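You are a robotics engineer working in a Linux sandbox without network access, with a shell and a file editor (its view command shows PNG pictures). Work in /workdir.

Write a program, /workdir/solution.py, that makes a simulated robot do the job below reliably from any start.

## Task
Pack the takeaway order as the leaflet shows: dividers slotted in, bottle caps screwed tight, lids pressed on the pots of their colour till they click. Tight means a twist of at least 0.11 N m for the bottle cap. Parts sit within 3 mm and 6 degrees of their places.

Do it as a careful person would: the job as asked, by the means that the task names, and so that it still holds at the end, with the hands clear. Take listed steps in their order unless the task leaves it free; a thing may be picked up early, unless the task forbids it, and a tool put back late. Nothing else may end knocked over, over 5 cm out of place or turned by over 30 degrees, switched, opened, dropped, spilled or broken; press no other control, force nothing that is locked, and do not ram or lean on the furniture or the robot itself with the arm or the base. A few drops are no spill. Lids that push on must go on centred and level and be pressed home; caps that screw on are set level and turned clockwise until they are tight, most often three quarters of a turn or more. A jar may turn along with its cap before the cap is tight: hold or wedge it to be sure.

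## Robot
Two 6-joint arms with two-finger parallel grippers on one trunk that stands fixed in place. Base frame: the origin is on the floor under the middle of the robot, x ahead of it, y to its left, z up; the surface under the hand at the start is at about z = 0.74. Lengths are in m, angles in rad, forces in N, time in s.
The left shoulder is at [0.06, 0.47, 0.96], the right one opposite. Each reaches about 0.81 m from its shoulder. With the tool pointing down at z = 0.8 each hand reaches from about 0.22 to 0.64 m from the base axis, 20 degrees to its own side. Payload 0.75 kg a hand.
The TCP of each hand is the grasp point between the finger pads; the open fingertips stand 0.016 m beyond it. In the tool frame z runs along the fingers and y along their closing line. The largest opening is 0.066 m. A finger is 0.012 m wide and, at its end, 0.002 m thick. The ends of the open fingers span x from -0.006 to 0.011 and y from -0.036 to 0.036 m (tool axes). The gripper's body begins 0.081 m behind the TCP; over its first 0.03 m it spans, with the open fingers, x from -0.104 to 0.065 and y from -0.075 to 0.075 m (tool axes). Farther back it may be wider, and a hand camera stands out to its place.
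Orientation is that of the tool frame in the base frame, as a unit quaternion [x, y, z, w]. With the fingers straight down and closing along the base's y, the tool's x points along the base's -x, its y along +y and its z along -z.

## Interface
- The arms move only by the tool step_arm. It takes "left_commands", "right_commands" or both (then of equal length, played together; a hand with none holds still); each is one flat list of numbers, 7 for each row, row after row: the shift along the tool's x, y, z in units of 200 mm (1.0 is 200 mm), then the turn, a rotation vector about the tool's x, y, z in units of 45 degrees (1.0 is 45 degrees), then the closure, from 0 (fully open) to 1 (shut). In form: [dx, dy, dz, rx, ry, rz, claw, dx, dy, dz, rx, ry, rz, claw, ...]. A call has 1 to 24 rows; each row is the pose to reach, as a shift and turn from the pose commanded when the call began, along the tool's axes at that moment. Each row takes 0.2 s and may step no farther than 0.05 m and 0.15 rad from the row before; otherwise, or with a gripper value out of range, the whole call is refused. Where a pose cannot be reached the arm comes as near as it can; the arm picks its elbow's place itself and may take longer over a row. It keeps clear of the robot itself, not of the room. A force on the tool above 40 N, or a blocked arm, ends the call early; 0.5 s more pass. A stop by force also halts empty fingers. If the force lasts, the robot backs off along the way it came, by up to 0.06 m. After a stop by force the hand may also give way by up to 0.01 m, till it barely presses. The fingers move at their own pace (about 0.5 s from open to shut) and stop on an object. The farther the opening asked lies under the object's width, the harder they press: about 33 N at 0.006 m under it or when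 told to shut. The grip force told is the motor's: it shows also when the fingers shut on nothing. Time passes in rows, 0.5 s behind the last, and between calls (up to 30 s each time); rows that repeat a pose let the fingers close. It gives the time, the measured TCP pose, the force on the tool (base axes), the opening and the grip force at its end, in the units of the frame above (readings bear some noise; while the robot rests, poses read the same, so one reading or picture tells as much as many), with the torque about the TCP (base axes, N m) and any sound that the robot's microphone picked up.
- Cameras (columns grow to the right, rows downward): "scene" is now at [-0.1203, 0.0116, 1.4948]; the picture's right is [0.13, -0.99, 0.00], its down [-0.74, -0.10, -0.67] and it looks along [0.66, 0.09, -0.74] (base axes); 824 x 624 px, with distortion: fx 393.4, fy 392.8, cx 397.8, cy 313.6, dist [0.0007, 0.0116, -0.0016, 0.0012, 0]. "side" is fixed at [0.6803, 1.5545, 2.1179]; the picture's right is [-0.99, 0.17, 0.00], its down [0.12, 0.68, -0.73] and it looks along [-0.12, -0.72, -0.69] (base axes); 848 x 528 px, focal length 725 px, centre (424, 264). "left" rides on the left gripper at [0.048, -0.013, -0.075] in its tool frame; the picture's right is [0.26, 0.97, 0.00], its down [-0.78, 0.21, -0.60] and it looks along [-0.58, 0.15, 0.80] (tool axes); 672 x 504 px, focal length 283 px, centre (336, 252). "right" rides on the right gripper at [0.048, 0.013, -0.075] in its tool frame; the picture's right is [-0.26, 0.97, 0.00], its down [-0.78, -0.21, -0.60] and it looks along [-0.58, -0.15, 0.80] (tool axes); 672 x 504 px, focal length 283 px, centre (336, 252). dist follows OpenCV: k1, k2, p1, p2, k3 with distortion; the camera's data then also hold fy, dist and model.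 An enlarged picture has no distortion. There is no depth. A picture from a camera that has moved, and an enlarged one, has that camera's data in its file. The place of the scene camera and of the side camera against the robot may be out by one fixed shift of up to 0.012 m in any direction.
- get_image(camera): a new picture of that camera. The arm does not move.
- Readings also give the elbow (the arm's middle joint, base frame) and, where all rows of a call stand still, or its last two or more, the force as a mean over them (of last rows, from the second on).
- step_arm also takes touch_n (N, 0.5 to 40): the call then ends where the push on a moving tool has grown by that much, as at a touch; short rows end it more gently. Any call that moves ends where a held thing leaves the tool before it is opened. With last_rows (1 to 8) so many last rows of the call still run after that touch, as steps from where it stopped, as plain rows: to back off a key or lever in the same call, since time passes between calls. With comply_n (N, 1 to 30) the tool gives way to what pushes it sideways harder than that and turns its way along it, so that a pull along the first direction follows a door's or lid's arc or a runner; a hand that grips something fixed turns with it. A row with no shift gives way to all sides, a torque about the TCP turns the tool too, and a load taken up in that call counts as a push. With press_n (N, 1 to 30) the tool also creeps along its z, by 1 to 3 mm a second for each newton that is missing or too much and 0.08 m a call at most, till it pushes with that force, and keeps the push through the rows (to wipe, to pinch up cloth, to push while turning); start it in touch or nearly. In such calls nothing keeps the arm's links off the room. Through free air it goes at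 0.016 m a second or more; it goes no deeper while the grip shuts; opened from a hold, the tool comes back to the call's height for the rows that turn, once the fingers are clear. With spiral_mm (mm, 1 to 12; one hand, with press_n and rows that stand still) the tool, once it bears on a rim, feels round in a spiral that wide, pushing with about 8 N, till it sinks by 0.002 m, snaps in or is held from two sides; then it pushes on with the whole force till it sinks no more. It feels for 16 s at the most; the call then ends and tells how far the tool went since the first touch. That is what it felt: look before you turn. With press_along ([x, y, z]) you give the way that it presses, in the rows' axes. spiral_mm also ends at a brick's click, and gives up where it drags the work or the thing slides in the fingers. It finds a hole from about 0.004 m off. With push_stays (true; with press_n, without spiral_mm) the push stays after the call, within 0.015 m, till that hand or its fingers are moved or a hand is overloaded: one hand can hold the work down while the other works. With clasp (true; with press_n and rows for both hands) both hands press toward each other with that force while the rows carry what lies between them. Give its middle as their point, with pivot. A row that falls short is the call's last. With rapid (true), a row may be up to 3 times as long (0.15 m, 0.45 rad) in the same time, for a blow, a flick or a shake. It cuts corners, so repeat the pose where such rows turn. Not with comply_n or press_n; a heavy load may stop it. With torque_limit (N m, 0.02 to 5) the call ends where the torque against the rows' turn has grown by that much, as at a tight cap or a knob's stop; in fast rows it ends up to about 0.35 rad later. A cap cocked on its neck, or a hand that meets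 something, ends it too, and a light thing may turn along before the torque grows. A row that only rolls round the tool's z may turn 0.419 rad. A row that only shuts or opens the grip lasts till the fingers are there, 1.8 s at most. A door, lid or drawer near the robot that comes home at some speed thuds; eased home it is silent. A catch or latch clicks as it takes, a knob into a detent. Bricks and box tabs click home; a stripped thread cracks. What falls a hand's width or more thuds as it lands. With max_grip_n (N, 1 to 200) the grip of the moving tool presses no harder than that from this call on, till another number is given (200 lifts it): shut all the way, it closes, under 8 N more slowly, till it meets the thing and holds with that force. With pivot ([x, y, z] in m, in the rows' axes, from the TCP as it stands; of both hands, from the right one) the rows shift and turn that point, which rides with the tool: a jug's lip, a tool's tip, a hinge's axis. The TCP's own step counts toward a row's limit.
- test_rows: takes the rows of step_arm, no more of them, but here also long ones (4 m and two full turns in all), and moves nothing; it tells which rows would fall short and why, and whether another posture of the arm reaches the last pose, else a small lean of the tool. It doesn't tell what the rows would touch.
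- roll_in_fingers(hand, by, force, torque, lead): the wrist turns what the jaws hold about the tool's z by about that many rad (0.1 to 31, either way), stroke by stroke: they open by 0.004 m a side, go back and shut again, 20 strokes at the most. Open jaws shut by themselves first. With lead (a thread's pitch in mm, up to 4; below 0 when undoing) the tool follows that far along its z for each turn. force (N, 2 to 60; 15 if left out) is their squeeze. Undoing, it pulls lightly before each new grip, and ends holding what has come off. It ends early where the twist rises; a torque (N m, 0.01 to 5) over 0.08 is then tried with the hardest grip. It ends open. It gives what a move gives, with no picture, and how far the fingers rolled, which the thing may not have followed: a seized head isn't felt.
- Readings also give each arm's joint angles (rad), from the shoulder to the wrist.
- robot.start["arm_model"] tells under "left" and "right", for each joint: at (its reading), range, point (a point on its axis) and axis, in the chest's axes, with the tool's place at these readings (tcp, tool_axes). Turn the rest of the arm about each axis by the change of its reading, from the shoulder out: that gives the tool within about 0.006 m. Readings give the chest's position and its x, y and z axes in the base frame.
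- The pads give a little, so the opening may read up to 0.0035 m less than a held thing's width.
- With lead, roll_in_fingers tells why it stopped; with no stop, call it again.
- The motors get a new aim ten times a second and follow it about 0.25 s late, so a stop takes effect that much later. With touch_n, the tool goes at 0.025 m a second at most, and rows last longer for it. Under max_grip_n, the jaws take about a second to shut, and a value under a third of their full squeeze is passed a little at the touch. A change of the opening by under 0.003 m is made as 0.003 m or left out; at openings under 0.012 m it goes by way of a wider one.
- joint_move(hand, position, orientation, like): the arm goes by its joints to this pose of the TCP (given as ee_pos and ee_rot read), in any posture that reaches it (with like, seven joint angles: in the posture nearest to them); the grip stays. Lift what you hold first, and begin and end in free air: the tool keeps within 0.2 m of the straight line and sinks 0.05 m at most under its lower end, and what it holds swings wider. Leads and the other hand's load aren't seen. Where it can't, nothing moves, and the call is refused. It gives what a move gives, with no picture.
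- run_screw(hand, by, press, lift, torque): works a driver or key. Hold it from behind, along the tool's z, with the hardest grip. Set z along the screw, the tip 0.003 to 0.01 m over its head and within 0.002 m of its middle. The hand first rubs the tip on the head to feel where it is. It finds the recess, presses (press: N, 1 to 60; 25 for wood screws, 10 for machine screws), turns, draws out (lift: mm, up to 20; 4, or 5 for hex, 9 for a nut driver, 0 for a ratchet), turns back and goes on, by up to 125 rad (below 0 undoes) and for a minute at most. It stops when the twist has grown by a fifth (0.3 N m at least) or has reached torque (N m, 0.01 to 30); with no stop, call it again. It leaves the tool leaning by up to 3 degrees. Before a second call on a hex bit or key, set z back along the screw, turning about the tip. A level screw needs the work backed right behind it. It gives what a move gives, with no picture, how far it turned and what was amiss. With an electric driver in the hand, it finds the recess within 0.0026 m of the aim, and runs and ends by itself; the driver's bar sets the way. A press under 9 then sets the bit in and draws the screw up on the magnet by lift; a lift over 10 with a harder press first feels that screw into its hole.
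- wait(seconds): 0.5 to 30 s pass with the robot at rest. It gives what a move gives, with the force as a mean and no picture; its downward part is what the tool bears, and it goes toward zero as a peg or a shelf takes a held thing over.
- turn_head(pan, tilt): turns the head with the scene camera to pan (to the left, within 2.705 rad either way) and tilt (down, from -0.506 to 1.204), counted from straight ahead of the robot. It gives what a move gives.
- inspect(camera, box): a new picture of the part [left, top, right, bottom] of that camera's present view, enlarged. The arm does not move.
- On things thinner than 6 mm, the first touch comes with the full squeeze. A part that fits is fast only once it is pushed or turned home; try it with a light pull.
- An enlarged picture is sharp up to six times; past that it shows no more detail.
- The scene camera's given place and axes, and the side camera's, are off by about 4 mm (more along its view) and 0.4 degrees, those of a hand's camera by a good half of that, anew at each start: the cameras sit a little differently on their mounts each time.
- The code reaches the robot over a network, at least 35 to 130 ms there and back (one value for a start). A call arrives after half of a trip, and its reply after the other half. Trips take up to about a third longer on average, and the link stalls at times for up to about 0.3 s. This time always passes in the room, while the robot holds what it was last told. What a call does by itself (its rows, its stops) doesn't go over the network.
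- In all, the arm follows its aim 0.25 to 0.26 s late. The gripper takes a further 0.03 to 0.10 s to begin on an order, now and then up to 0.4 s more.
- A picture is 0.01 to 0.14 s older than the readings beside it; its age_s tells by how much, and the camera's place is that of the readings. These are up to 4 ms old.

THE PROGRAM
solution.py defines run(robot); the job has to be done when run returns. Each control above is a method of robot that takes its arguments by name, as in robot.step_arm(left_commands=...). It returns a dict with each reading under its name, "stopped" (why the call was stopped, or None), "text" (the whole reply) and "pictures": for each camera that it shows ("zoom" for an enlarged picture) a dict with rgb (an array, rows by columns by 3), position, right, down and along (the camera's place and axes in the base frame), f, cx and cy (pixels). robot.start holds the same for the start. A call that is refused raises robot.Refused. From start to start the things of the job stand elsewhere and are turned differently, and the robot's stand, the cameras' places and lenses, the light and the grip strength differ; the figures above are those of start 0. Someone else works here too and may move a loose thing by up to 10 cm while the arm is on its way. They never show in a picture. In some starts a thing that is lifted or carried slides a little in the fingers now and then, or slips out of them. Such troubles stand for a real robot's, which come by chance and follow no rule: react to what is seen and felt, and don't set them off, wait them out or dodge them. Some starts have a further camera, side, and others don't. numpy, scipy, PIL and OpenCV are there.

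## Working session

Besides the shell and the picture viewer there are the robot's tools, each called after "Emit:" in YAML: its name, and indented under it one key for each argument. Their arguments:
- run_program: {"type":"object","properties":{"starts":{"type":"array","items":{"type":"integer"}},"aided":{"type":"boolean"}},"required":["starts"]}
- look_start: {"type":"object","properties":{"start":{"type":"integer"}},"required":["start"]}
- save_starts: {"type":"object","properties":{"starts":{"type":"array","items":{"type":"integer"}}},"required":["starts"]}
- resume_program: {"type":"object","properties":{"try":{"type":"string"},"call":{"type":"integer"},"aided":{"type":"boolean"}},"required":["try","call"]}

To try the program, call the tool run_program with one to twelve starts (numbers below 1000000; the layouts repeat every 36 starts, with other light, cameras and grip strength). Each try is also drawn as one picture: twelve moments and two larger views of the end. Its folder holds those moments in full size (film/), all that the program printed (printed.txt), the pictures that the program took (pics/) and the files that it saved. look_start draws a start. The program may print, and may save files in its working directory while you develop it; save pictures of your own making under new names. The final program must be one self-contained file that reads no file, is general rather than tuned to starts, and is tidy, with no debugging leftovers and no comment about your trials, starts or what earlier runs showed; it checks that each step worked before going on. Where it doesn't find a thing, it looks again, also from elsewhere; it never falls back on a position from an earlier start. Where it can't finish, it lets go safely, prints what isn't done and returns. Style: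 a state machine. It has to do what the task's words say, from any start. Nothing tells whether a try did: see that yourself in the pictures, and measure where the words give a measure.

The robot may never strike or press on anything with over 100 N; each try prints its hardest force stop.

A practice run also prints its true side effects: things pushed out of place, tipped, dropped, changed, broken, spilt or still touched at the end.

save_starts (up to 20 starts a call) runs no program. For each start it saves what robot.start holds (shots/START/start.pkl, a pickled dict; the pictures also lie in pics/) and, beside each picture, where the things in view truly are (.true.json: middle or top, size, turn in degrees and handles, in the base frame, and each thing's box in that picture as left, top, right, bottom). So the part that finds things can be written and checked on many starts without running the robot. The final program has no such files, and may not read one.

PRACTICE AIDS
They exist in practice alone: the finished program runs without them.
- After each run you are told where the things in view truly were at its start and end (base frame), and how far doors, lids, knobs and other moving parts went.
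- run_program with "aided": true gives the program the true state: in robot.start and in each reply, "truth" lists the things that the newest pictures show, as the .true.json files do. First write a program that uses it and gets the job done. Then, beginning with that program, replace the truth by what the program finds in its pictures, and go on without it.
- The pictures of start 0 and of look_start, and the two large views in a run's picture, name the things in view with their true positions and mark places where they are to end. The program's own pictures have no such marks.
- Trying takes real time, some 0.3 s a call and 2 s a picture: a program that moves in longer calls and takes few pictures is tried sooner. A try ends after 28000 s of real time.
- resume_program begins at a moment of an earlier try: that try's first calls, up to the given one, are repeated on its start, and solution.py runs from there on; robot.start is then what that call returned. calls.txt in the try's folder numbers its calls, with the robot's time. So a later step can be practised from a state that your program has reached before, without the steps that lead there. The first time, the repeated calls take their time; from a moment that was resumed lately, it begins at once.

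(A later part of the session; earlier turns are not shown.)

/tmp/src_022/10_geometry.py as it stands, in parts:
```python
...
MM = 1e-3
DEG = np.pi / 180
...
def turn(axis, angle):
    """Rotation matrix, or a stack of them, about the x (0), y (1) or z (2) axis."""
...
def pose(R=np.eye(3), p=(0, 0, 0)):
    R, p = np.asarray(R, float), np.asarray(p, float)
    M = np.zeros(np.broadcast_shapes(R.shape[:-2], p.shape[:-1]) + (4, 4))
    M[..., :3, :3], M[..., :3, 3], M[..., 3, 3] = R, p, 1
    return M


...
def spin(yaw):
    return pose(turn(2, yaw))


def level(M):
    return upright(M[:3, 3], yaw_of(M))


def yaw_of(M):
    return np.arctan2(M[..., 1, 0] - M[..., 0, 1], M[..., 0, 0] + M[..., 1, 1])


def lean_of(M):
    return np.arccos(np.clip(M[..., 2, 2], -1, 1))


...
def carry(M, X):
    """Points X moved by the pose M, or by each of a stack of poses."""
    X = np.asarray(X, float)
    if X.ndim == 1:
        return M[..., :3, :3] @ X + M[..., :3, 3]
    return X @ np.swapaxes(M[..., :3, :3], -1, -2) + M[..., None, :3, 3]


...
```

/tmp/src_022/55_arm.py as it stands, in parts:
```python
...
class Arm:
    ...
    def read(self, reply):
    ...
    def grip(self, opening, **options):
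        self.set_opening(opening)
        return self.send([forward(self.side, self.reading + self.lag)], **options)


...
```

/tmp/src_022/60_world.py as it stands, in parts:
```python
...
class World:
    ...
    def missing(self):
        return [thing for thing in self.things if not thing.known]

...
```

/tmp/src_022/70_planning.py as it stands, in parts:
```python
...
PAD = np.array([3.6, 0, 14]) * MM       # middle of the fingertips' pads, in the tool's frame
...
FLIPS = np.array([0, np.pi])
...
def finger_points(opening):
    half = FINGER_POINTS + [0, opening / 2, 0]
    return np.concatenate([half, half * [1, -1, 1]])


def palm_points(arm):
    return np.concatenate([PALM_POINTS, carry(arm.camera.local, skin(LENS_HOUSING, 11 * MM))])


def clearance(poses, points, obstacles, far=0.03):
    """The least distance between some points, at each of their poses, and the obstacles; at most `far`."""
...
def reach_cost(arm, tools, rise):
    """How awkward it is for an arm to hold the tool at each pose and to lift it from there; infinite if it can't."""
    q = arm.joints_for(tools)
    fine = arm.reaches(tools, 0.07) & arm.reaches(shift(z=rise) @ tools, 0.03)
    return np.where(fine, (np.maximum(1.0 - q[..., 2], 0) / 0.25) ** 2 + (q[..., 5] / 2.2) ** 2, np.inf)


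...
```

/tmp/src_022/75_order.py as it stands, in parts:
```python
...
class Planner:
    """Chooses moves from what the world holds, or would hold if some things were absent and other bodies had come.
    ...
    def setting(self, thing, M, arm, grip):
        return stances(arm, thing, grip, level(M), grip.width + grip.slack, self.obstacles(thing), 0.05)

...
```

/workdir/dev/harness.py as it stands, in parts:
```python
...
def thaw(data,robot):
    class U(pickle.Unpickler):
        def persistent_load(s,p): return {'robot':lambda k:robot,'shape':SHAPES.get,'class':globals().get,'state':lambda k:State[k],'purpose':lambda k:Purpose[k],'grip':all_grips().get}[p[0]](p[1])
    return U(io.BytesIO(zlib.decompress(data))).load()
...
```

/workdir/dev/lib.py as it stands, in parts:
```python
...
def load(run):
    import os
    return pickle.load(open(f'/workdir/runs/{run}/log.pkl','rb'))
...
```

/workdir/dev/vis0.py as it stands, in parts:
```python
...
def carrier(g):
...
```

```bash
cd /workdir; cat dev/calls.py dev/show.py dev/rec.py; cat /tmp/syn1.txt | cut -c1-220 | grep "UNDONE\|!\|\[" | head -30; wc -l /tmp/syn1.txt
```

```text
"""calls.py RUN A B: readings of the calls A..B, in mm."""
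exec(open('/workdir/dev/lib.py').read())
D=load(sys.argv[1]); a,b=int(sys.argv[2]),int(sys.argv[3]); prev=None
for n in range(a,b+1):
    if n-D['first']>=len(D['log']): break
    m,k,r=D['log'][n-D['first']]
    if 'left_ee_pos' not in r: print(n,m,k['camera']); continue
    s='left' if 'left_commands' in k or k.get('hand')=='left' else 'right'; c=np.reshape(k.get(s+'_commands',[0]*7),(-1,7))
    R=Rotation.from_quat(r[s+'_ee_rot']).as_matrix()
    print(n,s[0],len(c),'cmd',(R@c[-1,:3]*200).round(1),'%.0f'%(c[-1,5]*45),'pos',(np.array(r[s+'_ee_pos'])*1000).round(1),'F',np.round(r[s+'_contact_force'],1),'Tz %.2f'%r[s+'_ft_torque'][2],'w %.1f/%.0f'%(r[s+'_grip_width']*1000,r[s+'_grip_force']),r['stopped'] or '',{x:v for x,v in k.items() if 'comm' not in x} or '',{x:v for x,v in r.items() if not re.match('left|right|chest|head|truth|pictures|text|clock|stopped',x)} or '')
exec(open('/workdir/dev/lib.py').read())
a=[x for x in sys.argv[2:] if x[0]!='-']; o=[x for x in sys.argv[2:] if x[0]=='-']
if not a: print([(l[0],l[1][0]) for l in load(sys.argv[1])['looks']])
else: show(sys.argv[1],list(map(int,a)),2 if '-2' in o else 1,raw='-r' in o)


# ---- development harness
import pickle, time
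np.set_printoptions(precision=4, suppress=True, linewidth=200)
class Recorder:
    def __init__(s, robot):
        s.robot=robot; s.start=robot.start; s.Refused=robot.Refused; s.log=[('start',{},s.pack(robot.start))]; s.truth=robot.start.get('truth'); s.n=0; s.spent=0
    def pack(s,r):
        r=dict(r)
        if r.get('pictures'): r['pictures']={k:{**p,'rgb':cv2.imencode('.png',p['rgb'],[cv2.IMWRITE_PNG_COMPRESSION,1])[1].tobytes()} for k,p in r['pictures'].items()}
        return r
    def __getattr__(s,name):
        f=getattr(s.robot,name)
        def call(**kw):
            t=time.time(); r=f(**kw); s.spent+=time.time()-t; s.n+=1; s.log.append((name,kw,s.pack(r)))
            if 'truth' in r: s.truth=r['truth']
            return r
        return call
    def save(s,**extra):
        pickle.dump(dict(log=s.log,**extra),open('log.pkl','wb'))
105 233s UNDONE to:l2@12TIP0 to:l6@2R to:l1@12TIP0 to:l6@2R to:l1@12TIP0 to:l6@2R to:l1@12TIP0 to:l6@2R to:l1@12TIP0 to:l6@2R to:l1@12TIP0 to:l6@2R to:l1@12TIP0 to:l6@2R to:l1@12TIP0 to:l6@2R to:l1@12TIP0 to:l6@2R to:l1@
120 28s UNDONE sh:r18@36OFFER50 sh:l3@29H-30 [no hand can get at the short divider] [no hand can get at the short divider] [no hand can get at the short divider] [no hand can get at the short divider] P:r12@29
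132 26s UNDONE to:l6R [no hand can get at the green lid] [no hand can get at the green lid] [no hand can get at the green lid] [no hand can get at the green lid]
139 25s UNDONE sh:r14@29OFFER30 sh:l4@29H16 [no hand can get at the red lid] [no hand can get at the red lid] [no hand can get at the red lid] [no hand can get at the red lid]
96 /tmp/syn1.txt
```

```bash
cd /workdir; export OMP_NUM_THREADS=1 OPENBLAS_NUM_THREADS=1; python3 dev/calls.py runs/022_start16 50 96 | cut -c1-170; sed -n 20,87p dev/lib.py
```

```text
    S=S.crop((0,0,Wd,y+h)); S.thumbnail((1500,1300),Image.LANCZOS); S.save(fn)
def label(im,t,y=14,c=(255,255,0)):
    cv2.putText(im,str(t),(3,y),0,0.45,(0,0,0),3); cv2.putText(im,str(t),(3,y),0,0.45,c,1); return im
def plot(series,W=1000,H=230,title='',x=None):
    im=np.full((H,W,3),255,'u1'); lo=min(np.nanmin(s) for s in series); hi=max(np.nanmax(s) for s in series)+1e-9
    for k,s in enumerate(series):
        xs=np.arange(len(s)) if x is None else np.asarray(x); xs=(xs-xs.min())/(np.ptp(xs)+1e-9)
        p=np.c_[60+xs*(W-70),H-8-(np.asarray(s)-lo)/(hi-lo)*(H-16)].astype('i4'); c=[(200,0,0),(0,0,220),(0,150,0),(200,130,0)][k%4]
        if x is None: cv2.polylines(im,[p],False,c,1,cv2.LINE_AA)
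        for u in p: cv2.circle(im,tuple(map(int,u)),2,c,-1)
    for t in np.linspace(lo,hi,5): cv2.putText(im,'%.3g'%t,(0,int(H-4-(t-lo)/(hi-lo)*(H-16))),0,0.4,(0,0,0))
    if x is not None: title+=' x %.3g..%.3g'%(np.min(x),np.max(x))
    cv2.putText(im,title,(70,14),0,0.45,(0,0,0)); return im
def unpack(r):
    r=dict(r)
    if r.get('pictures'): r['pictures']={k:{**p,'rgb':cv2.imdecode(np.frombuffer(p['rgb'],'u1'),1)} for k,p in r['pictures'].items()}
    return r
def load(run):
    import os
    return pickle.load(open(f'/workdir/runs/{run}/log.pkl','rb'))
def qread(r,name):
    side=SIDES[name]; q=np.delete(r[name+'_joint angles'],2); _,_,tool,axes,points=link_poses(side,q); J=np.cross(axes,tool[:3,3]-points).T
    return q+J.T@np.linalg.solve(J@J.T+0.01*np.eye(3),r[name+'_ee_pos']-shoulder(side)-tool[:3,3])
KIND={'takeaway carrier':'carrier','ayran bottle':'bottle','relish pot':'red pot','mustard pot':'yellow pot','herb dip pot':'green pot','wrapped toast':'toast','bottle cap':'cap','red pot lid':'red lid','green pot lid':'green lid','yellow pot lid':'yellow lid'}
class Replay:
    """Feeds logged pictures to a World."""
    def __init__(s,run):
        s.L=load(run)['log']; s.start=unpack(s.L[0][2]); s.w=World(s); s.w.photograph=lambda c,a=None: s.pic; s.i=0
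    def steps(s):
        for s.i,(m,k,r) in enumerate(s.L):
            if s.i==0: continue
            if 'left_ee_pos' in r: s.w.read(r)
            if m in('inspect','get_image'):
                s.pic=list(unpack(r)['pictures'].values())[0]; s.truth=r.get('truth')
                yield (s.w.scene if k['camera']=='scene' else s.w.arms[k['camera']=='right'].camera),(None if m=='get_image' else 1)
def overlay(w,cam,view,pic,k=1):
    im=cv2.resize(pic['rgb'],None,fx=k,fy=k,interpolation=cv2.INTER_CUBIC) if k!=1 else pic['rgb'].copy()
    for t in w.things:
        if t.known:
            e=Edges(view,w.group(cam,[t]),inv(cam.pose)@t.pose); draw_edges(im,view,e,k)
    return im
def vs_truth(w,truth):
    out=[]
    for t in truth:
        kind=KIND.get(t['name'],t['name']); c=[x for x in w.things if x.kind==kind and x.known]
        if not c: out.append((kind,None)); continue
        d=[carry(x.pose,[0,0,x.shape.size[2]/2])-t['centre'] for x in c]; j=int(np.argmin([norm(e) for e in d]))
        out.append((kind,np.r_[d[j]*1000,0 if c[j].shape.round else wrap(yaw_of(c[j].pose)-t['yaw']*DEG,np.pi)/DEG]))
    return out
def seed(w,truth,sig=0.4):
    for t in truth:
        kind=KIND.get(t['name'],t['name']); x=[x for x in w.things if x.kind==kind and not x.known][0]
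        x.reset(None,upright([*t['centre'][:2],t['foot_top_z'][0]],0 if x.shape.round else t['yaw']*DEG),sigmas(sig,0.5 if 'div' in kind else 0.1,1 if 'div' in kind else 0.1,0.3)); x.found=True
exec(compile(open('/workdir/dev/harness.py').read(),'harness','exec'))
def relook(run,n,D=None):
    """Repeats the logged look of call n with the present code."""
    D=D or load(run); _,name,around,kw,data=[l for l in D['looks'] if l[0]==n][0]
    job=thaw(data,None); w=job.world; r=unpack(D['log'][n-D['first']][2]); pic=list(r['pictures'].values())[0]
    w.photograph=lambda c,a=None: pic; cam=w.scene if name=='scene' else w.arms[name=='right'].camera
    return job,cam,around,pic,r.get('truth')
def show(run,ns,k=1,fn='/tmp/a.png',raw=False):
    D=load(run); ims=[]
    for n in [n for n in ns if any(l[0]==n for l in D['looks'])]:
        job,cam,around,pic,tr=relook(run,n,D); w=job.world; v=w.look(cam,around)
        im=cv2.resize(pic['rgb'],None,fx=k,fy=k,interpolation=cv2.INTER_CUBIC) if raw else overlay(w,cam,v,pic,k)
        ims.append(label(im,'%d %s %s'%(n,cam.name,job.state.name)))
        print(n,' '.join('%s:%d/%d'%(t.kind[:3]+t.kind[-1],t.fit.matched,t.fit.expected) for t in w.things if t.fit),'missing',[t.kind for t in w.things if not t.known])
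    sheet(ims,fn,min(2040,sum(i.shape[1]+4 for i in ims)))Traceback (most recent call last):
  File "/workdir/dev/calls.py", line 3, in <module>
    D=load(sys.argv[1]); a,b=int(sys.argv[2]),int(sys.argv[3]); prev=None
  File "<string>", line 39, in load
FileNotFoundError: [Errno 2] No such file or directory: '/workdir/runs/runs/022_start16/log.pkl'
```

```bash
cd /workdir; export OMP_NUM_THREADS=1 OPENBLAS_NUM_THREADS=1; python3 dev/calls.py 022_start16 50 96 | cut -c1-130; python3 dev/show.py 022_start16 50 51 52 57 58 59 61 62 63
```

```text
50 inspect scene
51 inspect right
52 get_image left
53 l 1 cmd [-0.4 -1.6 -0.1] 0 pos [461.8  88.8 827.3] F [-3.3  3.5  3.5] Tz 0.05 w 2.2/31   
54 l 1 cmd [1.5 0.2 0.5] -0 pos [462.6  88.2 827.5] F [-2.9  2.1  3.5] Tz 0.12 w 2.2/31   
55 l 5 cmd [  0.   -0.2 -14.5] 0 pos [464.3  86.5 815.1] F [ 2.9 -2.7  4.2] Tz 0.07 w 2.2/31   
56 l 1 cmd [-0.5  0.3 -7.2] 0 pos [465.   85.5 812.4] F [-0.7  0.4  7.4] Tz 0.12 w 2.2/31   
57 l 1 cmd [-2.5  1.1 -2.4] -0 pos [464.5  86.  810.1] F [0.1 1.4 5.4] Tz -0.04 w 2.2/31   
58 l 1 cmd [-1.2  1.  -0.3] 0 pos [463.4  87.3 809.2] F [ 2.5 -1.   4.7] Tz -0.10 w 2.2/31   
59 l 5 cmd [  1.9  -1.  -12.2] -0 pos [462.7  85.1 798.6] F [ 1.9 -2.1  8. ] Tz 0.13 w 2.2/31   
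60 l 1 cmd [ 1.4  2.2 -3.2] 0 pos [463.2  85.  797.4] F [ 0.7 -2.3  9.5] Tz 0.17 w 2.2/31   
61 l 1 cmd [-0.1  0.8 -8.5] -0 pos [464.3  84.  796.6] F [-2.9  0.6 18.2] Tz 0.20 w 2.2/31   
62 l 1 cmd [-1.5  0.7 -4.3] 0 pos [464.7  83.8 796.3] F [-3.8  2.1 19.3] Tz 0.18 w 2.2/31   
63 l 1 cmd [-0.8  1.4 -3.9] 0 pos [465.3  83.4 796. ] F [-1.5 -1.2 22.2] Tz 0.14 w 2.2/31   
64 l 1 cmd [-0.9  3.1 -3.7] 0 pos [465.4  83.4 795.8] F [-3.9  2.5 23.2] Tz 0.12 w 2.2/32   
65 l 1 cmd [-1.1  1.4 -3.7] 0 pos [465.5  83.4 795.7] F [-4.8  4.3 24.5] Tz 0.03 w 2.2/31   
66 l 1 cmd [-1.6  1.1 -3.8] 0 pos [465.5  83.6 795.5] F [-5.9  7.4 25.2] Tz -0.05 w 2.2/31   
67 l 5 cmd [-0.2  0.1 -8.2] 0 pos [466.   83.5 794.9] F [-8.2  7.7 34.7] Tz 0.16 w 2.2/31   
68 inspect scene
69 inspect right
70 get_image left
71 l 4 cmd [15.7 -1.3 21.2] -1 pos [467.5  89.4 791.2] F [-8.4  6.8 10.8] Tz 0.00 w 2.3/31   
72 inspect scene
73 inspect right
74 get_image left
75 l 3 cmd [3.3 2.3 9.2] -0 pos [465.8  96.6 790.2] F [-15.6  11.3   6.2] Tz -0.04 w 2.2/31   
76 l 2 cmd [ 5.6 -7.1 26.3] 1 pos [468.4  92.7 809.7] F [-13.8  11.8   1.9] Tz 0.02 w 2.2/30   
77 l 1 cmd [ -4.1   2.7 -21.6] -1 pos [464.1  94.8 790.2] F [ 19.7 -15.3  -2.3] Tz -0.03 w 2.2/31   
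78 l 2 cmd [ 5.2 -2.6 20.5] 0 pos [468.5  93.5 804.8] F [-4.3  1.6 -4.3] Tz 0.02 w 2.2/31   
79 l 1 cmd [ -4.9   1.6 -17. ] -0 pos [467.4  93.  801. ] F [ 5.6 -5.7  1.3] Tz -0.05 w 2.2/31   
80 l 1 cmd [-1.7 -1.8 -0.2] 0 pos [465.1  94.5 794. ] F [ 1.8 -0.8 -1.7] Tz 0.00 w 2.2/31   
81 l 2 cmd [ 3.  -0.7 -9.8] 0 pos [468.1  92.9 793.7] F [-6.   4.8  3. ] Tz 0.00 w 2.2/31   
82 l 2 cmd [-1.1 -1.1 -3.8] 0 pos [467.2  93.2 790.1] F [ 17.6 -13.9   4.2] Tz -0.05 w 2.2/31   
83 l 1 cmd [-0.8  0.7 -8. ] -0 pos [467.3  92.9 790. ] F [10.5 -8.6  8. ] Tz -0.04 w 2.2/31   
84 l 1 cmd [ 0.  -0.  -4.1] 0 pos [467.3  92.8 789.7] F [ 15.4 -11.5  11.4] Tz -0.04 w 2.2/31   
85 l 1 cmd [-0.1  0.2 -4. ] 0 pos [467.1  92.5 789.1] F [ 14.3 -10.8  14.5] Tz -0.02 w 2.2/32   
86 l 1 cmd [-0.2  0.4 -3.8] 0 pos [466.7  92.4 788.7] F [ 13.3 -11.1  12.8] Tz -0.02 w 2.2/31   
87 l 1 cmd [ 0.   0.5 -3.6] 0 pos [466.7  92.4 788.6] F [-9.8  7.5 14.1] Tz 0.11 w 2.2/30   
88 l 1 cmd [ 0.   0.5 -3.6] 0 pos [465.4  92.4 786.8] F [ 12.8 -10.   17.5] Tz 0.00 w 2.2/31   
89 l 5 cmd [ 3.3  2.  -8.3] 0 pos [465.5  92.3 786.8] F [ 12.7 -10.8  17.3] Tz 0.00 w 2.2/31   
90 inspect scene
91 inspect right
92 get_image left
93 l 4 cmd [-27.3  24.5  29.6] 0 pos [429.  119.6 791.8] F [ 3.1 -2.9  1.9] Tz 0.11 w 2.2/31   
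94 inspect scene
95 inspect right
96 get_image left
50 carr:219/220 lonr:132/137 shor:32/35 bote:135/148 bote:44/44 toat:111/111 capp:67/68 missing []
51 carr:224/229 lonr:82/90 shor:72/88 bote:23/26 bote:51/58 bote:22/23 toat:76/80 capp:33/33 capp:39/39 missing []
52 carr:163/166 lonr:126/133 shor:44/52 bote:17/18 missing []
```

```bash
cd /workdir; export OMP_NUM_THREADS=1 OPENBLAS_NUM_THREADS=1; python3 dev/show.py 022_start16 50 51 68 69 -r >/dev/null; python3 - <<'EOF'
import json,glob
for t in json.load(open(sorted(glob.glob('/workdir/shots/16/pics/*scene.true.json'))[0]))[:4] if isinstance(json.load(open(sorted(glob.glob('/workdir/shots/16/pics/*scene.true.json'))[0])),list) else [json.load(open(sorted(glob.glob('/workdir/shots/16/pics/*scene.true.json'))[0]))]: print(str(t)[:900])
EOF
```

```text
{'time_s': 0.0, 'things': [{'name': 'takeaway carrier', 'centre': [0.483, 0.124, 0.757], 'size': [0.276, 0.133, 0.034], 'yaw': 91.0, 'tilt': 0, 'foot_top_z': [0.74, 0.774], 'box': [342, 315, 439, 365]}, {'name': 'long divider', 'centre': [0.326, -0.148, 0.766], 'size': [0.198, 0.003, 0.038], 'yaw': -93.0, 'tilt': 0, 'foot_top_z': [0.747, 0.785], 'box': [447, 383, 526, 405]}, {'name': 'short divider', 'centre': [0.246, -0.144, 0.766], 'size': [0.126, 0.003, 0.038], 'yaw': -93.0, 'tilt': 0, 'foot_top_z': [0.747, 0.785], 'box': [458, 414, 513, 432]}, {'name': 'short divider', 'centre': [0.286, -0.146, 0.766], 'size': [0.126, 0.003, 0.038], 'yaw': -93.0, 'tilt': 0, 'foot_top_z': [0.747, 0.785], 'box': [459, 399, 512, 417]}, {'name': 'ayran bottle', 'centre': [0.473, 0.339, 0.8], 'size': [0.054, 0.054, 0.12], 'yaw': -91.0, 'tilt': 0, 'foot_top_z': [0.74, 0.86], 'box': [310, 306, 332, 343]}, {
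```

View /tmp/a.png

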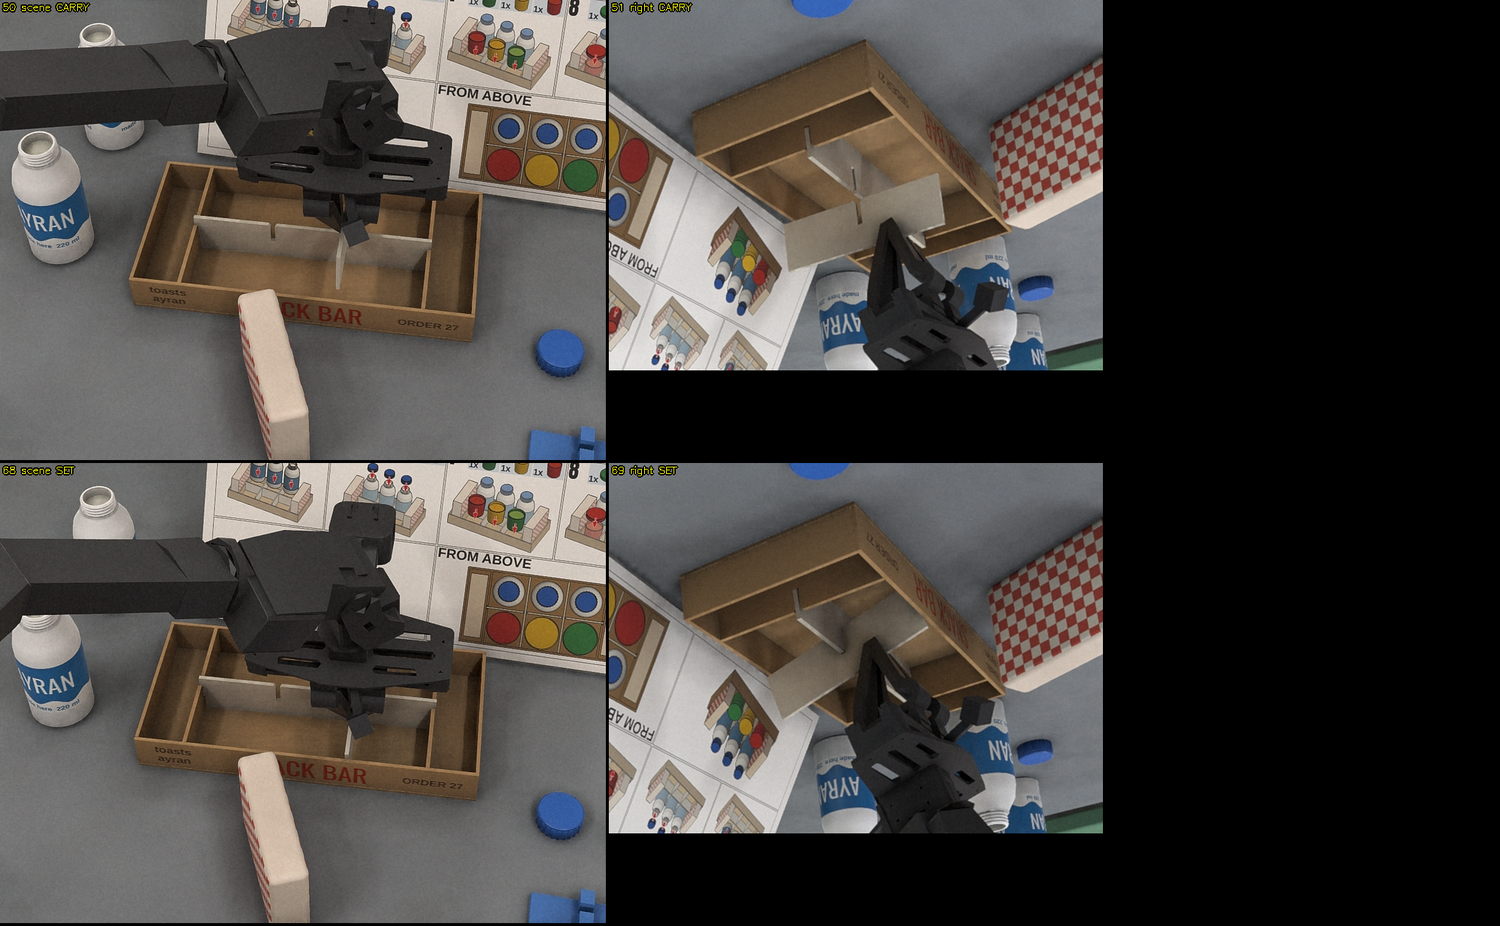

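```bash
cd /workdir; export OMP_NUM_THREADS=1 OPENBLAS_NUM_THREADS=1; cat dev/stats.py; python3 dev/stats.py $(cd runs; ls -d 021* 022*) 2>&1 | cut -c1-420
```

```text
"""stats.py RUN...: per state visit, for SET / SCREW / PRESS."""
exec(open('/workdir/dev/lib.py').read())
for run in [a for a in sys.argv[1:] if a[0]!='-']:
    D=load(run); M=D['marks']; out={}
    for (n,st,data),(n2,_,d2) in zip(M,M[1:]):
        if st not in('SET','SCREW','PRESS','CHECK'): continue
        L=D['log'][n+1-D['first']:n2+1-D['first']]; j=thaw(d2,None); m=j.move; s=m.arm.name
        steps=[r for k,_,r in L if k=='step_arm']; pics=sum(k=='get_image' for k,_,r in L); F=max([r[s+'_contact_force'][2] for r in steps],default=0)
        k=m.thing.kind.split()[-1]; k=m.thing.kind[0]+'div' if k=='divider' else k
        if st=='SET': out.setdefault(k,[]).append('%s%d%s/%.0f'%('n' if m.purpose is Purpose.NUDGE else '' if m.slot else 'r',len(steps),'*'*pics,F))
        if st=='SCREW': out.setdefault('screw',[]).append('%s%.0f:%s%s'%(s[0],m.slot.turned/DEG,''.join('x' if r['stopped'] else '.' for k,kw,r in L if 'torque_limit' in kw),'!' if m.slot.fast else ''))
        if st=='PRESS': out.setdefault('press',[]).append('%d/%.0f'%(len(steps),F))
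        if st=='CHECK' and m.slot and not m.slot.below and 'div' not in k: out[k][-1]+='>%.1f'%(m.slot.miss[0]/MM) if m.slot.thing else ''
    print(run)
    for k,v in out.items(): print('  ',k,' '.join(v))
021_start0
   ldiv 5/5
   sdiv 7/5 7/7
   toast 14/3>2.5 n4/3>0.5 13/4>2.3 n2/4>0.8
   bottle 6/2>0.8 9/4>0.3 5/3>0.8 n6/2>1.9 n7/2>0.4 n18/5>2.3
   cap 3/10 3/7 3/7
   screw r120:.. r239:.. l359:.. l477:.. l596:.. r600:xxx! l179:... l476:..... l561:xxx! l319:...... l623:...x.x l673:xx!
   pot 4/7>0.3 20/6>0.2 5/5>0.2
   lid 3/6 7/7 2/5
   press 9/28 7/18 9/23
021_start1
   ldiv 7/6
   sdiv 9*/25 13/9 9/10
   toast 20/4>0.9 6/4>1.2
   bottle 4/5>0.3 5/3>0.5 18/7>1.6 n9/5>1.5
   cap 4/4 2/5 8/4
   screw l298:..... l611:....x. l621:xxx! l296:..... l609:....xx. l648:xxx! l298:..... l556:....xxx!
   pot r2/3 r2/4 3/6>1.1 15/6>2.0 4/4>0.4
   lid r2/6 8/6 1/5
   press 9/22 9/22
021_start13
   ldiv 11/5
   sdiv 10/7 6/5
   toast 13/4>0.7 9/6>1.0
   bottle 8/4>0.3 8/6>0.9 4/3>0.2
   cap 4/7 3/7 3/11
   screw l119:.. l238:.. l357:.. l477:.. l592:.xxx! l297:..... l609:....xx. l645:xxx! l319:...... l639:...xx.. l696:xxx!
   pot 10/7>0.5 r2/5 5/4>0.7 7/5>0.7
   lid 4/6 2/4 2/5
   press 7/21 9/24 9/24
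021_start7
   ldiv 8/6
   sdiv 6/5 9/7
   toast r3/1 4/4>1.0 4/5>1.1
   bottle 14/3>0.9 10/3>1.5 4/4>0.8 n11/6>2.0 n7/2>0.9 n9/2>2.1 n4/2>1.1
   cap 5/11 10/8 3/9
   screw r120:.. r240:.. r359:.. r479:.. r605:.x. r733:.xx. r850:.. r971:x.xx. r985:xxx! l119:.. l238:.. l380:... l499:.. l609:xxx! l297:..... l606:....x. l634:xxx!
   pot 4/4>1.7 8/4>1.2 4/4>0.3
   lid 2/5 7/4 4/3
   press 7/20 8/22 12/23
021_start9
   ldiv 5/7
   sdiv 5*/12 6/6 15/6
   toast 8/4>0.5 10/7>2.0 n2/4>0.8
   bottle 5/6>0.4 9/4>1.0 11/6>0.4
   cap 4/7 3/5 6/6
   screw l322:...... l634:...xx. l692:xxx! l298:..... l611:....xx. l643:xxx! l298:..... l609:....xx. l626:xxx!
   pot r2/4 r2/3 4/4>1.2 4/7>0.7 3/4>0.2 n7/12>4.1 n17/15>8.9
   lid r2/4 4/4
   press 8/23
022_start10
   ldiv 6/7
   sdiv 16/23 6/6
   toast 4/4>1.1 4/4>0.9
   bottle 4/3>0.5 5/3>0.7 5/3>0.4 n9/7>1.2 n6/7>1.0 n5/-1>1.0
   cap 5/11 4/10 3/9
   screw l299:..... l597:..... l698:xxx l298:..... l611:....xx. l670:xxx l297:..... l609:....x. l685:xxx
   pot r2/4 r2/3 5/3>0.9 6/4>0.7 7/4>0.5 n4/2>2.6 n4/6>0.7 n3/3>0.3
   lid r2/6 r3/4 r3/6 3/5 3/5 2/5
   press 10/22 8/22 8/22
022_start11
   ldiv 7/7
   sdiv 9/10 6/9 n25********/17 7/6
   toast r2/5 6/3>0.1 r2/4 4/4>0.7
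   bottle 4/3>1.2 14/3>0.9 4/2>0.6 n6/3>0.5 n10/7>1.7 n5/-4>0.3
   cap 4/4 5/5 3/2
   screw r120:.. r239:.. r359:.. r479:.. r619:.xx. r753:x.x. r856:xx.xxx r298:..... r594:....xx r598:x l298:..... l553:....xxx
   pot 5/5>0.6 10/6>0.9 4/4>1.1 n6/2>0.2 n2/2>0.9
   lid 3/3 2/5 4/5
   press 8/21 8/22 8/21
022_start12
   ldiv 7/6
   sdiv 10/7 8/6
   toast 5/6>1.2 7/6>3.4 n6/3>0.4
   bottle 7/4>0.6 7/2>0.2 8/3>0.7 n7/-1>0.7
   cap 3/5 5/9 10/14
   screw l170:... l342:... l513:... l579:.xxx l319:...... l498:... l546:xxx r299:..... r608:....x. r630:xxx
   pot 6/4>0.2 3/5>0.4 4/4>0.9
   lid 4/5 2/6 2/4
   press 8/22 7/21
022_start14
   ldiv 5/6
   sdiv 6/6 19**/15
   toast 5/4>0.9 7/4>0.3
   bottle 6/3>1.0
022_start15
   ldiv 4/5
   sdiv 31***/30
022_start16
   ldiv 5/7
   sdiv 32****/35
022_start2
   ldiv 4/8
   sdiv 9/5 14**/27 21**/32 r2/8
022_start3
   ldiv 5/5
   sdiv 30****/34 17/27
022_start4
   ldiv 12**/16
   sdiv 27**/35
022_start5
   ldiv 6/10
   sdiv 46********/26
022_start6
   ldiv 5/7
   lid r2/4
   sdiv 25******/24
022_start8
   ldiv 12/6
   sdiv 6/5 26****/28 7/7
   toast 8/2>1.7
```

```bash
cd /workdir; export OMP_NUM_THREADS=1 OPENBLAS_NUM_THREADS=1; cat > /tmp/d1.py <<'EOF'
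exec(open('/workdir/dev/lib.py').read())
for s in (2,3,4,15,16,6,5):
    D=load(f'022_start{s}'); M=D['marks']
    k=[i for i,m in enumerate(M) if m[1]=='RECOVER']
    i=k[min(2,len(k)-1)]-1; n,st,data=M[i]; j=thaw(data,None); w=j.world
    a=[a for a in w.arms if a.held][0]; t=a.held; g=inv(t.local)
    print(s,n,st,a.name,'pad',(carry(g,PAD)/MM).round(1),'lean %.0f'%(lean_of(g@pose(turn(0,np.pi)))/DEG),'z axis',g[:3,2].round(2),'thing lean %.0f'%(lean_of(t.pose)/DEG),'pos',t.position,'missing',[x.kind for x in w.missing()],'carrier',w.carrier.position,'%.0f'%(yaw_of(w.carrier.pose)/DEG), 'tries',[x.tries for x in j.slots[:3]])
    P=Planner(w); grip=P.holding
    for sl in j.slots[1:3]:
        Mx=w.carrier.pose@sl.place; tools=level(Mx)@spin(FLIPS)@grip.grasps[0]
        print('   ',reach_cost(a,tools,.05).round(1),P.setting(t,Mx,a,grip).round(1),[(o.kind,(clearance(tools,np.concatenate([finger_points(.012),palm_points(a)]),[(o.shape.body,o.pose)])/MM).round()) for o in w.things if o.known and o is not t and clearance(tools,np.concatenate([finger_points(.012),palm_points(a)]),[(o.shape.body,o.pose)]).min()<.008])
EOF
python3 /tmp/d1.py
```

```text
2 153 CHOOSE right pad [-15.5   0.1  24.1] lean 4 z axis [-0.06 -0.   -1.  ] thing lean 1 pos [ 0.4191 -0.4691  0.8906] missing [] carrier [0.3302 0.0572 0.7403] -21 tries [1, 2, 1]
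    [inf inf] [[inf inf]] [('long divider', array([2., 2.]))]
    [inf inf] [[inf inf]] [('long divider', array([2., 2.])), ('short divider', array([4., 4.]))]
3 146 CHOOSE left pad [-10.9  -0.3  23.8] lean 16 z axis [-0.28 -0.01 -0.96] thing lean 5 pos [0.421  0.4657 0.8943] missing [] carrier [0.4789 0.0445 0.7398] -86 tries [1, 2, 0]
    [inf 0.9] [[inf inf]] [('long divider', array([-1., -1.]))]
    [inf inf] [[inf inf]] [('long divider', array([-1., -1.]))]
4 122 CHOOSE left pad [-33.2  -0.5   1.6] lean 25 z axis [ 0.42 -0.   -0.91] thing lean 2 pos [0.4229 0.4693 0.8949] missing [] carrier [0.5139 0.1295 0.74  ] -84 tries [1, 2, 0]
    [0.4 inf] [[inf inf]] [('carrier', array([-1., -1.])), ('bottle', array([30., -2.]))]
    [0.4 inf] [[inf inf]] [('carrier', array([-1., -1.])), ('bottle', array([ 30., -23.]))]
15 108 CHOOSE right pad [-25.7   0.1  20.5] lean 37 z axis [-0.6 -0.  -0.8] thing lean 1 pos [ 0.4181 -0.4687  0.8878] missing [] carrier [ 0.4327 -0.0982  0.74  ] -3 tries [1, 5, 1]
    [inf 0.4] [[inf inf]] [('long divider', array([-1., -1.]))]
    [inf 0.4] [[inf inf]] [('long divider', array([-1., -1.]))]
16 111 CHOOSE left pad [-22.2  -0.3  24. ] lean 40 z axis [-0.64  0.01 -0.77] thing lean 1 pos [0.4173 0.4722 0.8894] missing [] carrier [0.4431 0.1577 0.7403] -92 tries [1, 5, 1]
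    [inf 0.2] [[inf inf]] [('long divider', array([-1., -1.])), ('toast', array([30.,  1.]))]
    [inf 0.3] [[inf inf]] [('long divider', array([-1., -1.])), ('toast', array([ 30., -14.]))]
6 137 CARRY right pad [15.5 -0.1 23.6] lean 75 z axis [-0.97 -0.   -0.26] thing lean 0 pos [ 0.4191 -0.4721  0.8894] missing [] carrier [0.4315 0.0028 0.7399] -86 tries [1, 1, 2]
    [inf inf] [[inf inf]] [('carrier', array([-1., -1.])), ('cap', array([30.,  3.])), ('cap', array([30.,  5.]))]
    [inf 0.1] [[inf inf]] [('carrier', array([-1., -1.])), ('long divider', array([ 8., 14.])), ('red lid', array([30., -0.])), ('cap', array([30., -5.]))]
5 128 SURVEY left pad [-55.2  -0.2  26.7] lean 60 z axis [-0.87  0.02 -0.5 ] thing lean 1 pos [0.4033 0.1649 0.769 ] missing [] carrier [0.3687 0.1665 0.7399] 14 tries [1, 0, 1]
    [0. 0.] [[inf inf]] [('carrier', array([-1., -1.])), ('long divider', array([-1., -1.]))]
    [ 0. inf] [[inf inf]] [('carrier', array([-1., -1.])), ('long divider', array([-1., -1.]))]
```

```bash
cd /workdir; export OMP_NUM_THREADS=1 OPENBLAS_NUM_THREADS=1; grep -B5 -A3 -m2 TROUBLE runs/022_start12/notes.txt | cut -c1-140; echo; grep -n "toast\|TROUBLE" runs/022_start8/notes.txt | cut -c1-130 | tail -32 | head -24; echo;  grep -B4 -A3 -m1 TROUBLE runs/022_start14/notes.txt | cut -c1-140; echo; grep -B3 -A5 TROUBLE runs/022_start10/notes.txt | cut -c1-140
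```

```text
 119  166.2 SET short divider err [-0.4  1.   0.2  0.3  0.1  0.3] fit 46/46
 121  168.5 RELEASE short divider  fit 46/46
 122  168.5 CHECK short divider err [-0.3  0.5 -0.4  0.2 -2.3  0.6] fit 51/55
 122  168.5 CHOOSE toast BRING left span 0 cost 1.0 lean 15 off 0 
 129  183.5 APPROACH toast  fit 95/97
 134  192.2 TROUBLE
 134  192.2 GRIP toast open 0.0 inhand [0.5 0.  1.1 0.  0.2 0. ] fit 89/99
 136  193.9 RECOVER toast  fit 89/99
 144  198.2 SURVEY toast 

44: 200  244.4 SURVEY toast  fit 75/79
45: 202  245.9 RECOVER toast  fit 75/79
46: 209  249.6 SURVEY toast 
47: 209  249.6 ARRANGE toast 
48: 209  249.6 CHOOSE toast TIP left span 0 cost 20.9 lean 42 off 16 RELAY
49: 214  261.7 APPROACH toast  fit 71/73
50: 219  268.5 TROUBLE
51: 219  268.5 GRIP toast open 30.5 inhand [-0.  -0.   1.1 -0.   0.2 -0. ] fit 73/73
52: 220  269.3 RECOVER toast  fit 73/73
53: 221  273.7 TROUBLE
54: 221  273.7 SURVEY toast  fit 73/73
55: 223  275.2 RECOVER toast  fit 73/73
56: 230  278.8 SURVEY toast 
57: 230  278.8 ARRANGE toast 
58: 230  278.8 CHOOSE toast TIP left span 0 cost 24.7 lean 43 off 0 RELAY
59: 235  290.2 APPROACH toast  fit 105/105
60: 241  297.7 TROUBLE
61: 241  297.7 GRIP toast open 35.4 inhand [ 1.3 -0.  -1.1 -0.  -0.   0. ] fit 99/100
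62: 242  298.5 RECOVER toast  fit 99/100
63: 243  303.1 TROUBLE
64: 243  303.1 SURVEY toast  fit 99/100
65: 245  304.6 RECOVER toast  fit 99/100
66: 252  308.2 SURVEY toast 
67: 252  308.2 ARRANGE toast 

 178  224.6 CHECK bottle err [ 0.6  0.8  0.3 -0.  -0.1  0. ] fit 114/148
 178  224.6 CHOOSE bottle BRING left span 0 cost 0.0 lean 0 off 0 
 183  232.8 APPROACH bottle  fit 157/193
 189  239.2 GRIP bottle open 53.4 inhand [-0.6 -0.1  0.  -0.1 -0.2  0. ] fit 145/229
 193  247.9 TROUBLE
 193  247.9 CARRY bottle err [-1.2 -1.3 47.3 -0.  -0.  -0.3] fit 104/196
 194  249.5 RECOVER bottle  fit 104/196
 202  255.2 SURVEY bottle  fit 33/41

 148  195.5 CHOOSE bottle BRING left span 0 cost 0.0 lean 0 off 0 
 153  202.6 APPROACH bottle  fit 154/189
 159  209.4 GRIP bottle open 53.0 inhand [ 0.6  0.  -0.9 -0.  -0.3 -0. ] fit 95/149
 163  215.0 TROUBLE
 163  215.0 CARRY bottle err [ 3.   4.9 50.8  0.5 -0.2 -0.3] fit 100/192
 164  216.6 RECOVER bottle  fit 100/192
 172  221.3 SURVEY bottle  fit 32/42
 172  221.3 ARRANGE bottle  fit 32/42
 172  221.3 CHOOSE bottle BRING left span 0 cost 0.0 lean 0 off -1 
--
 229  302.7 RELEASE bottle  fit 116/174
 230  302.7 CHECK bottle err [ 0.1  0.3  0.1 -0.1 -0.1 -0. ] fit 90/117
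 230  302.7 CHOOSE cap BRING left span 0 cost 0.1 lean 0 off 0 
 234  311.4 TROUBLE
 234  311.4 APPROACH cap 
 236  313.5 RECOVER cap 
 244  319.7 SURVEY cap 
 244  319.7 ARRANGE cap 
 244  319.7 CHOOSE cap BRING left span 0 cost 0.2 lean 0 off 0 
```

```bash
cd /workdir; export OMP_NUM_THREADS=1 OPENBLAS_NUM_THREADS=1; python3 dev/calls.py 022_start12 129 137 | cut -c1-230; python3 dev/calls.py 022_start8 214 222 | cut -c1-230; python3 - <<'EOF'
exec(open('/workdir/dev/lib.py').read())
for run,ns in (('022_start12',(129,131,144)),('022_start8',(214,216,230))):
    D=load(run)
    for n in ns:
        r=D['log'][n][2]
        print(run,n,[(t['centre'],t['yaw'],t['tilt']) for t in r.get('truth',[]) if 'toast' in t['name']])
print(load('022_start12')['log'][134][2]['text'])
EOF
python3 dev/show.py 022_start14 189 191 193 202 -2
```

```text
129 get_image left
130 l 2 cmd [ -0.6   1.1 -15.1] -0 pos [319.8 531.2 844.1] F [1.3 1.1 4.8] Tz -0.13 w 52.8/0   
131 get_image left
132 l 6 cmd [  0.5  -1.1 -34.5] 0 pos [320.4 531.  809.3] F [1.2 1.  5.9] Tz -0.16 w 52.8/0   
133 l 1 cmd [ 0.  0. -0.] 0 pos [319.7 530.9 808.5] F [2.9 2.8 5.1] Tz -0.15 w 27.7/5  {'max_grip_n': 5} 
134 l 3 cmd [ 5.   3.  39.4] 0 pos [320.4 533.  842.5] F [-1.5 -1.3 -0.8] Tz 0.03 w 0.0/20 stopped in row 3 (left hand): the held thing left the tool; the commanded pose is now the measured one  
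135 l 1 cmd [ 0. -0. -0.] 0 pos [320.5 533.  842.5] F [-2.6 -3.2  0.2] Tz 0.05 w 0.0/20   
136 l 1 cmd [-0.  0.  0.] 0 pos [320.3 532.8 842.5] F [-2.  -2.6 -1. ] Tz 0.05 w 9.9/0   
137 l 2 cmd [ 2.4  1.6 16.8] 0 pos [319.5 533.  854. ] F [ 0.2 -0.8 -7.8] Tz 0.09 w 9.9/0   
214 get_image left
215 l 2 cmd [ -0.2   0.4 -15.7] -0 pos [764.5 357.5 843.6] F [-6.4 -0.2  3.6] Tz -0.02 w 65.9/0   {'stops so far': '1, the hardest at 40 N'}
216 get_image left
217 l 6 cmd [ -0.2   0.4 -34.9] -0 pos [764.4 358.  810.3] F [ 3.  -0.6  4.9] Tz -0.13 w 65.9/0   {'stops so far': '1, the hardest at 40 N'}
218 l 1 cmd [-0. -0.  0.] -0 pos [764.1 358.6 807.6] F [ 9.1 -1.1  2.6] Tz -0.11 w 47.2/5  {'max_grip_n': 5} {'stops so far': '1, the hardest at 40 N'}
219 l 3 cmd [ 4.9 -0.8 54.7] 0 pos [764.1 358.8 835.3] F [-2.4 -0.1  0.5] Tz 0.03 w 30.5/0 stopped in row 3 (left hand): the held thing left the tool; the commanded pose is now the measured one  {'stops so far': '1, the hardest at
220 l 1 cmd [-0.  0.  0.] 0 pos [763.6 359.1 834.2] F [-3.7 -0.1  0.3] Tz -0.05 w 18.6/0   {'stops so far': '1, the hardest at 40 N'}
221 l 19 cmd [-372.8   45.5  114.6] -5 pos [402.8 451.  958.8] F [ 9.9  0.5 -2.1] Tz 0.14 w 0.0/22   {'stops so far': '1, the hardest at 40 N'}
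222 l 1 cmd [ 2.1 -0.5 -2.2] -0 pos [402.7 451.1 958.7] F [-3.5 -0.8  1.7] Tz -0.04 w 0.0/22   {'stops so far': '1, the hardest at 40 N'}
022_start12 129 [([0.319, 0.535, 0.78], -29.0, 0), ([0.261, 0.324, 0.78], -9.0, 0)]
022_start12 131 [([0.319, 0.535, 0.78], -29.0, 0), ([0.261, 0.324, 0.78], -9.0, 0)]
022_start12 144 [([0.319, 0.537, 0.78], -28.0, 0), ([0.261, 0.324, 0.78], -9.0, 0)]
022_start8 214 [([0.595, 0.1, 0.783], 105.0, 0), ([0.78, 0.372, 0.78], -111.0, 0)]
022_start8 216 [([0.595, 0.1, 0.783], 105.0, 0), ([0.78, 0.372, 0.78], -111.0, 0)]
022_start8 230 [([0.595, 0.1, 0.783], 105.0, 0), ([0.782, 0.372, 0.78], -111.0, 0)]
clock: 192.2
left_ee_pos: [0.3204, 0.533, 0.8425]
left_ee_rot: [0.253, 0.959, -0.039, 0.119]
left_contact_force: [-1.5, -1.3, -0.8]
left_ft_torque: [0.26, -0.18, 0.03]
left_grip_width: 0.0
left_grip_force: 20.5
left_joint angles: [-0.391, -0.063, 0.0, 2.492, 0.37, 0.6, -1.201]
left_elbow: [0.0981, 0.485, 1.2631]
right_ee_pos: [0.2513, -0.4777, 1.1023]
right_ee_rot: [-0.587, 0.739, 0.168, 0.285]
right_contact_force: [-0.6, 2.5, -1.2]
right_ft_torque: [-0.02, -0.04, -0.02]
right_grip_width: 0.0122
right_grip_force: 0.0
right_joint angles: [-0.702, -0.557, 0.0, 2.087, 0.651, 1.81, -1.951]
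right_elbow: [-0.0221, -0.4001, 1.2461]
left joints allow a turn about the tool's z of: [1.745, -4.189]
chest position: [-0.0, -0.0, 0.9599]
chest axes: [[1.0, 0.0, 0.0], [0.0, 1.0, 0.0], [0.0, 0.0, 1.0]]
head pan, tilt: [0.049, 1.047]
stopped in row 3 (left hand): the held thing left the tool; the commanded pose is now the measured one
189 bote:145/229 capp:64/64 missing []
191 carr:77/80 rack:54/60 lonr:54/59 shor:64/66 shor:103/108 bote:114/205 bote:62/70 redt:41/41 yelt:37/37 toat:15/17 missing []
193 carr:59/62 rack:41/41 lonr:51/54 shor:55/60 shor:109/115 bote:104/196 bote:37/41 redt:42/42 yelt:57/57 missing []
202 carr:81/100 rack:67/84 lonr:21/28 shor:7/24 bote:33/41 bote:29/55 bote:28/31 redt:35/35 yelt:31/35 gret:30/30 redd:20/29 yeld:36/42 gred:16/21 toat:17/19 toat:29/30 capp:20/24 missing []
```

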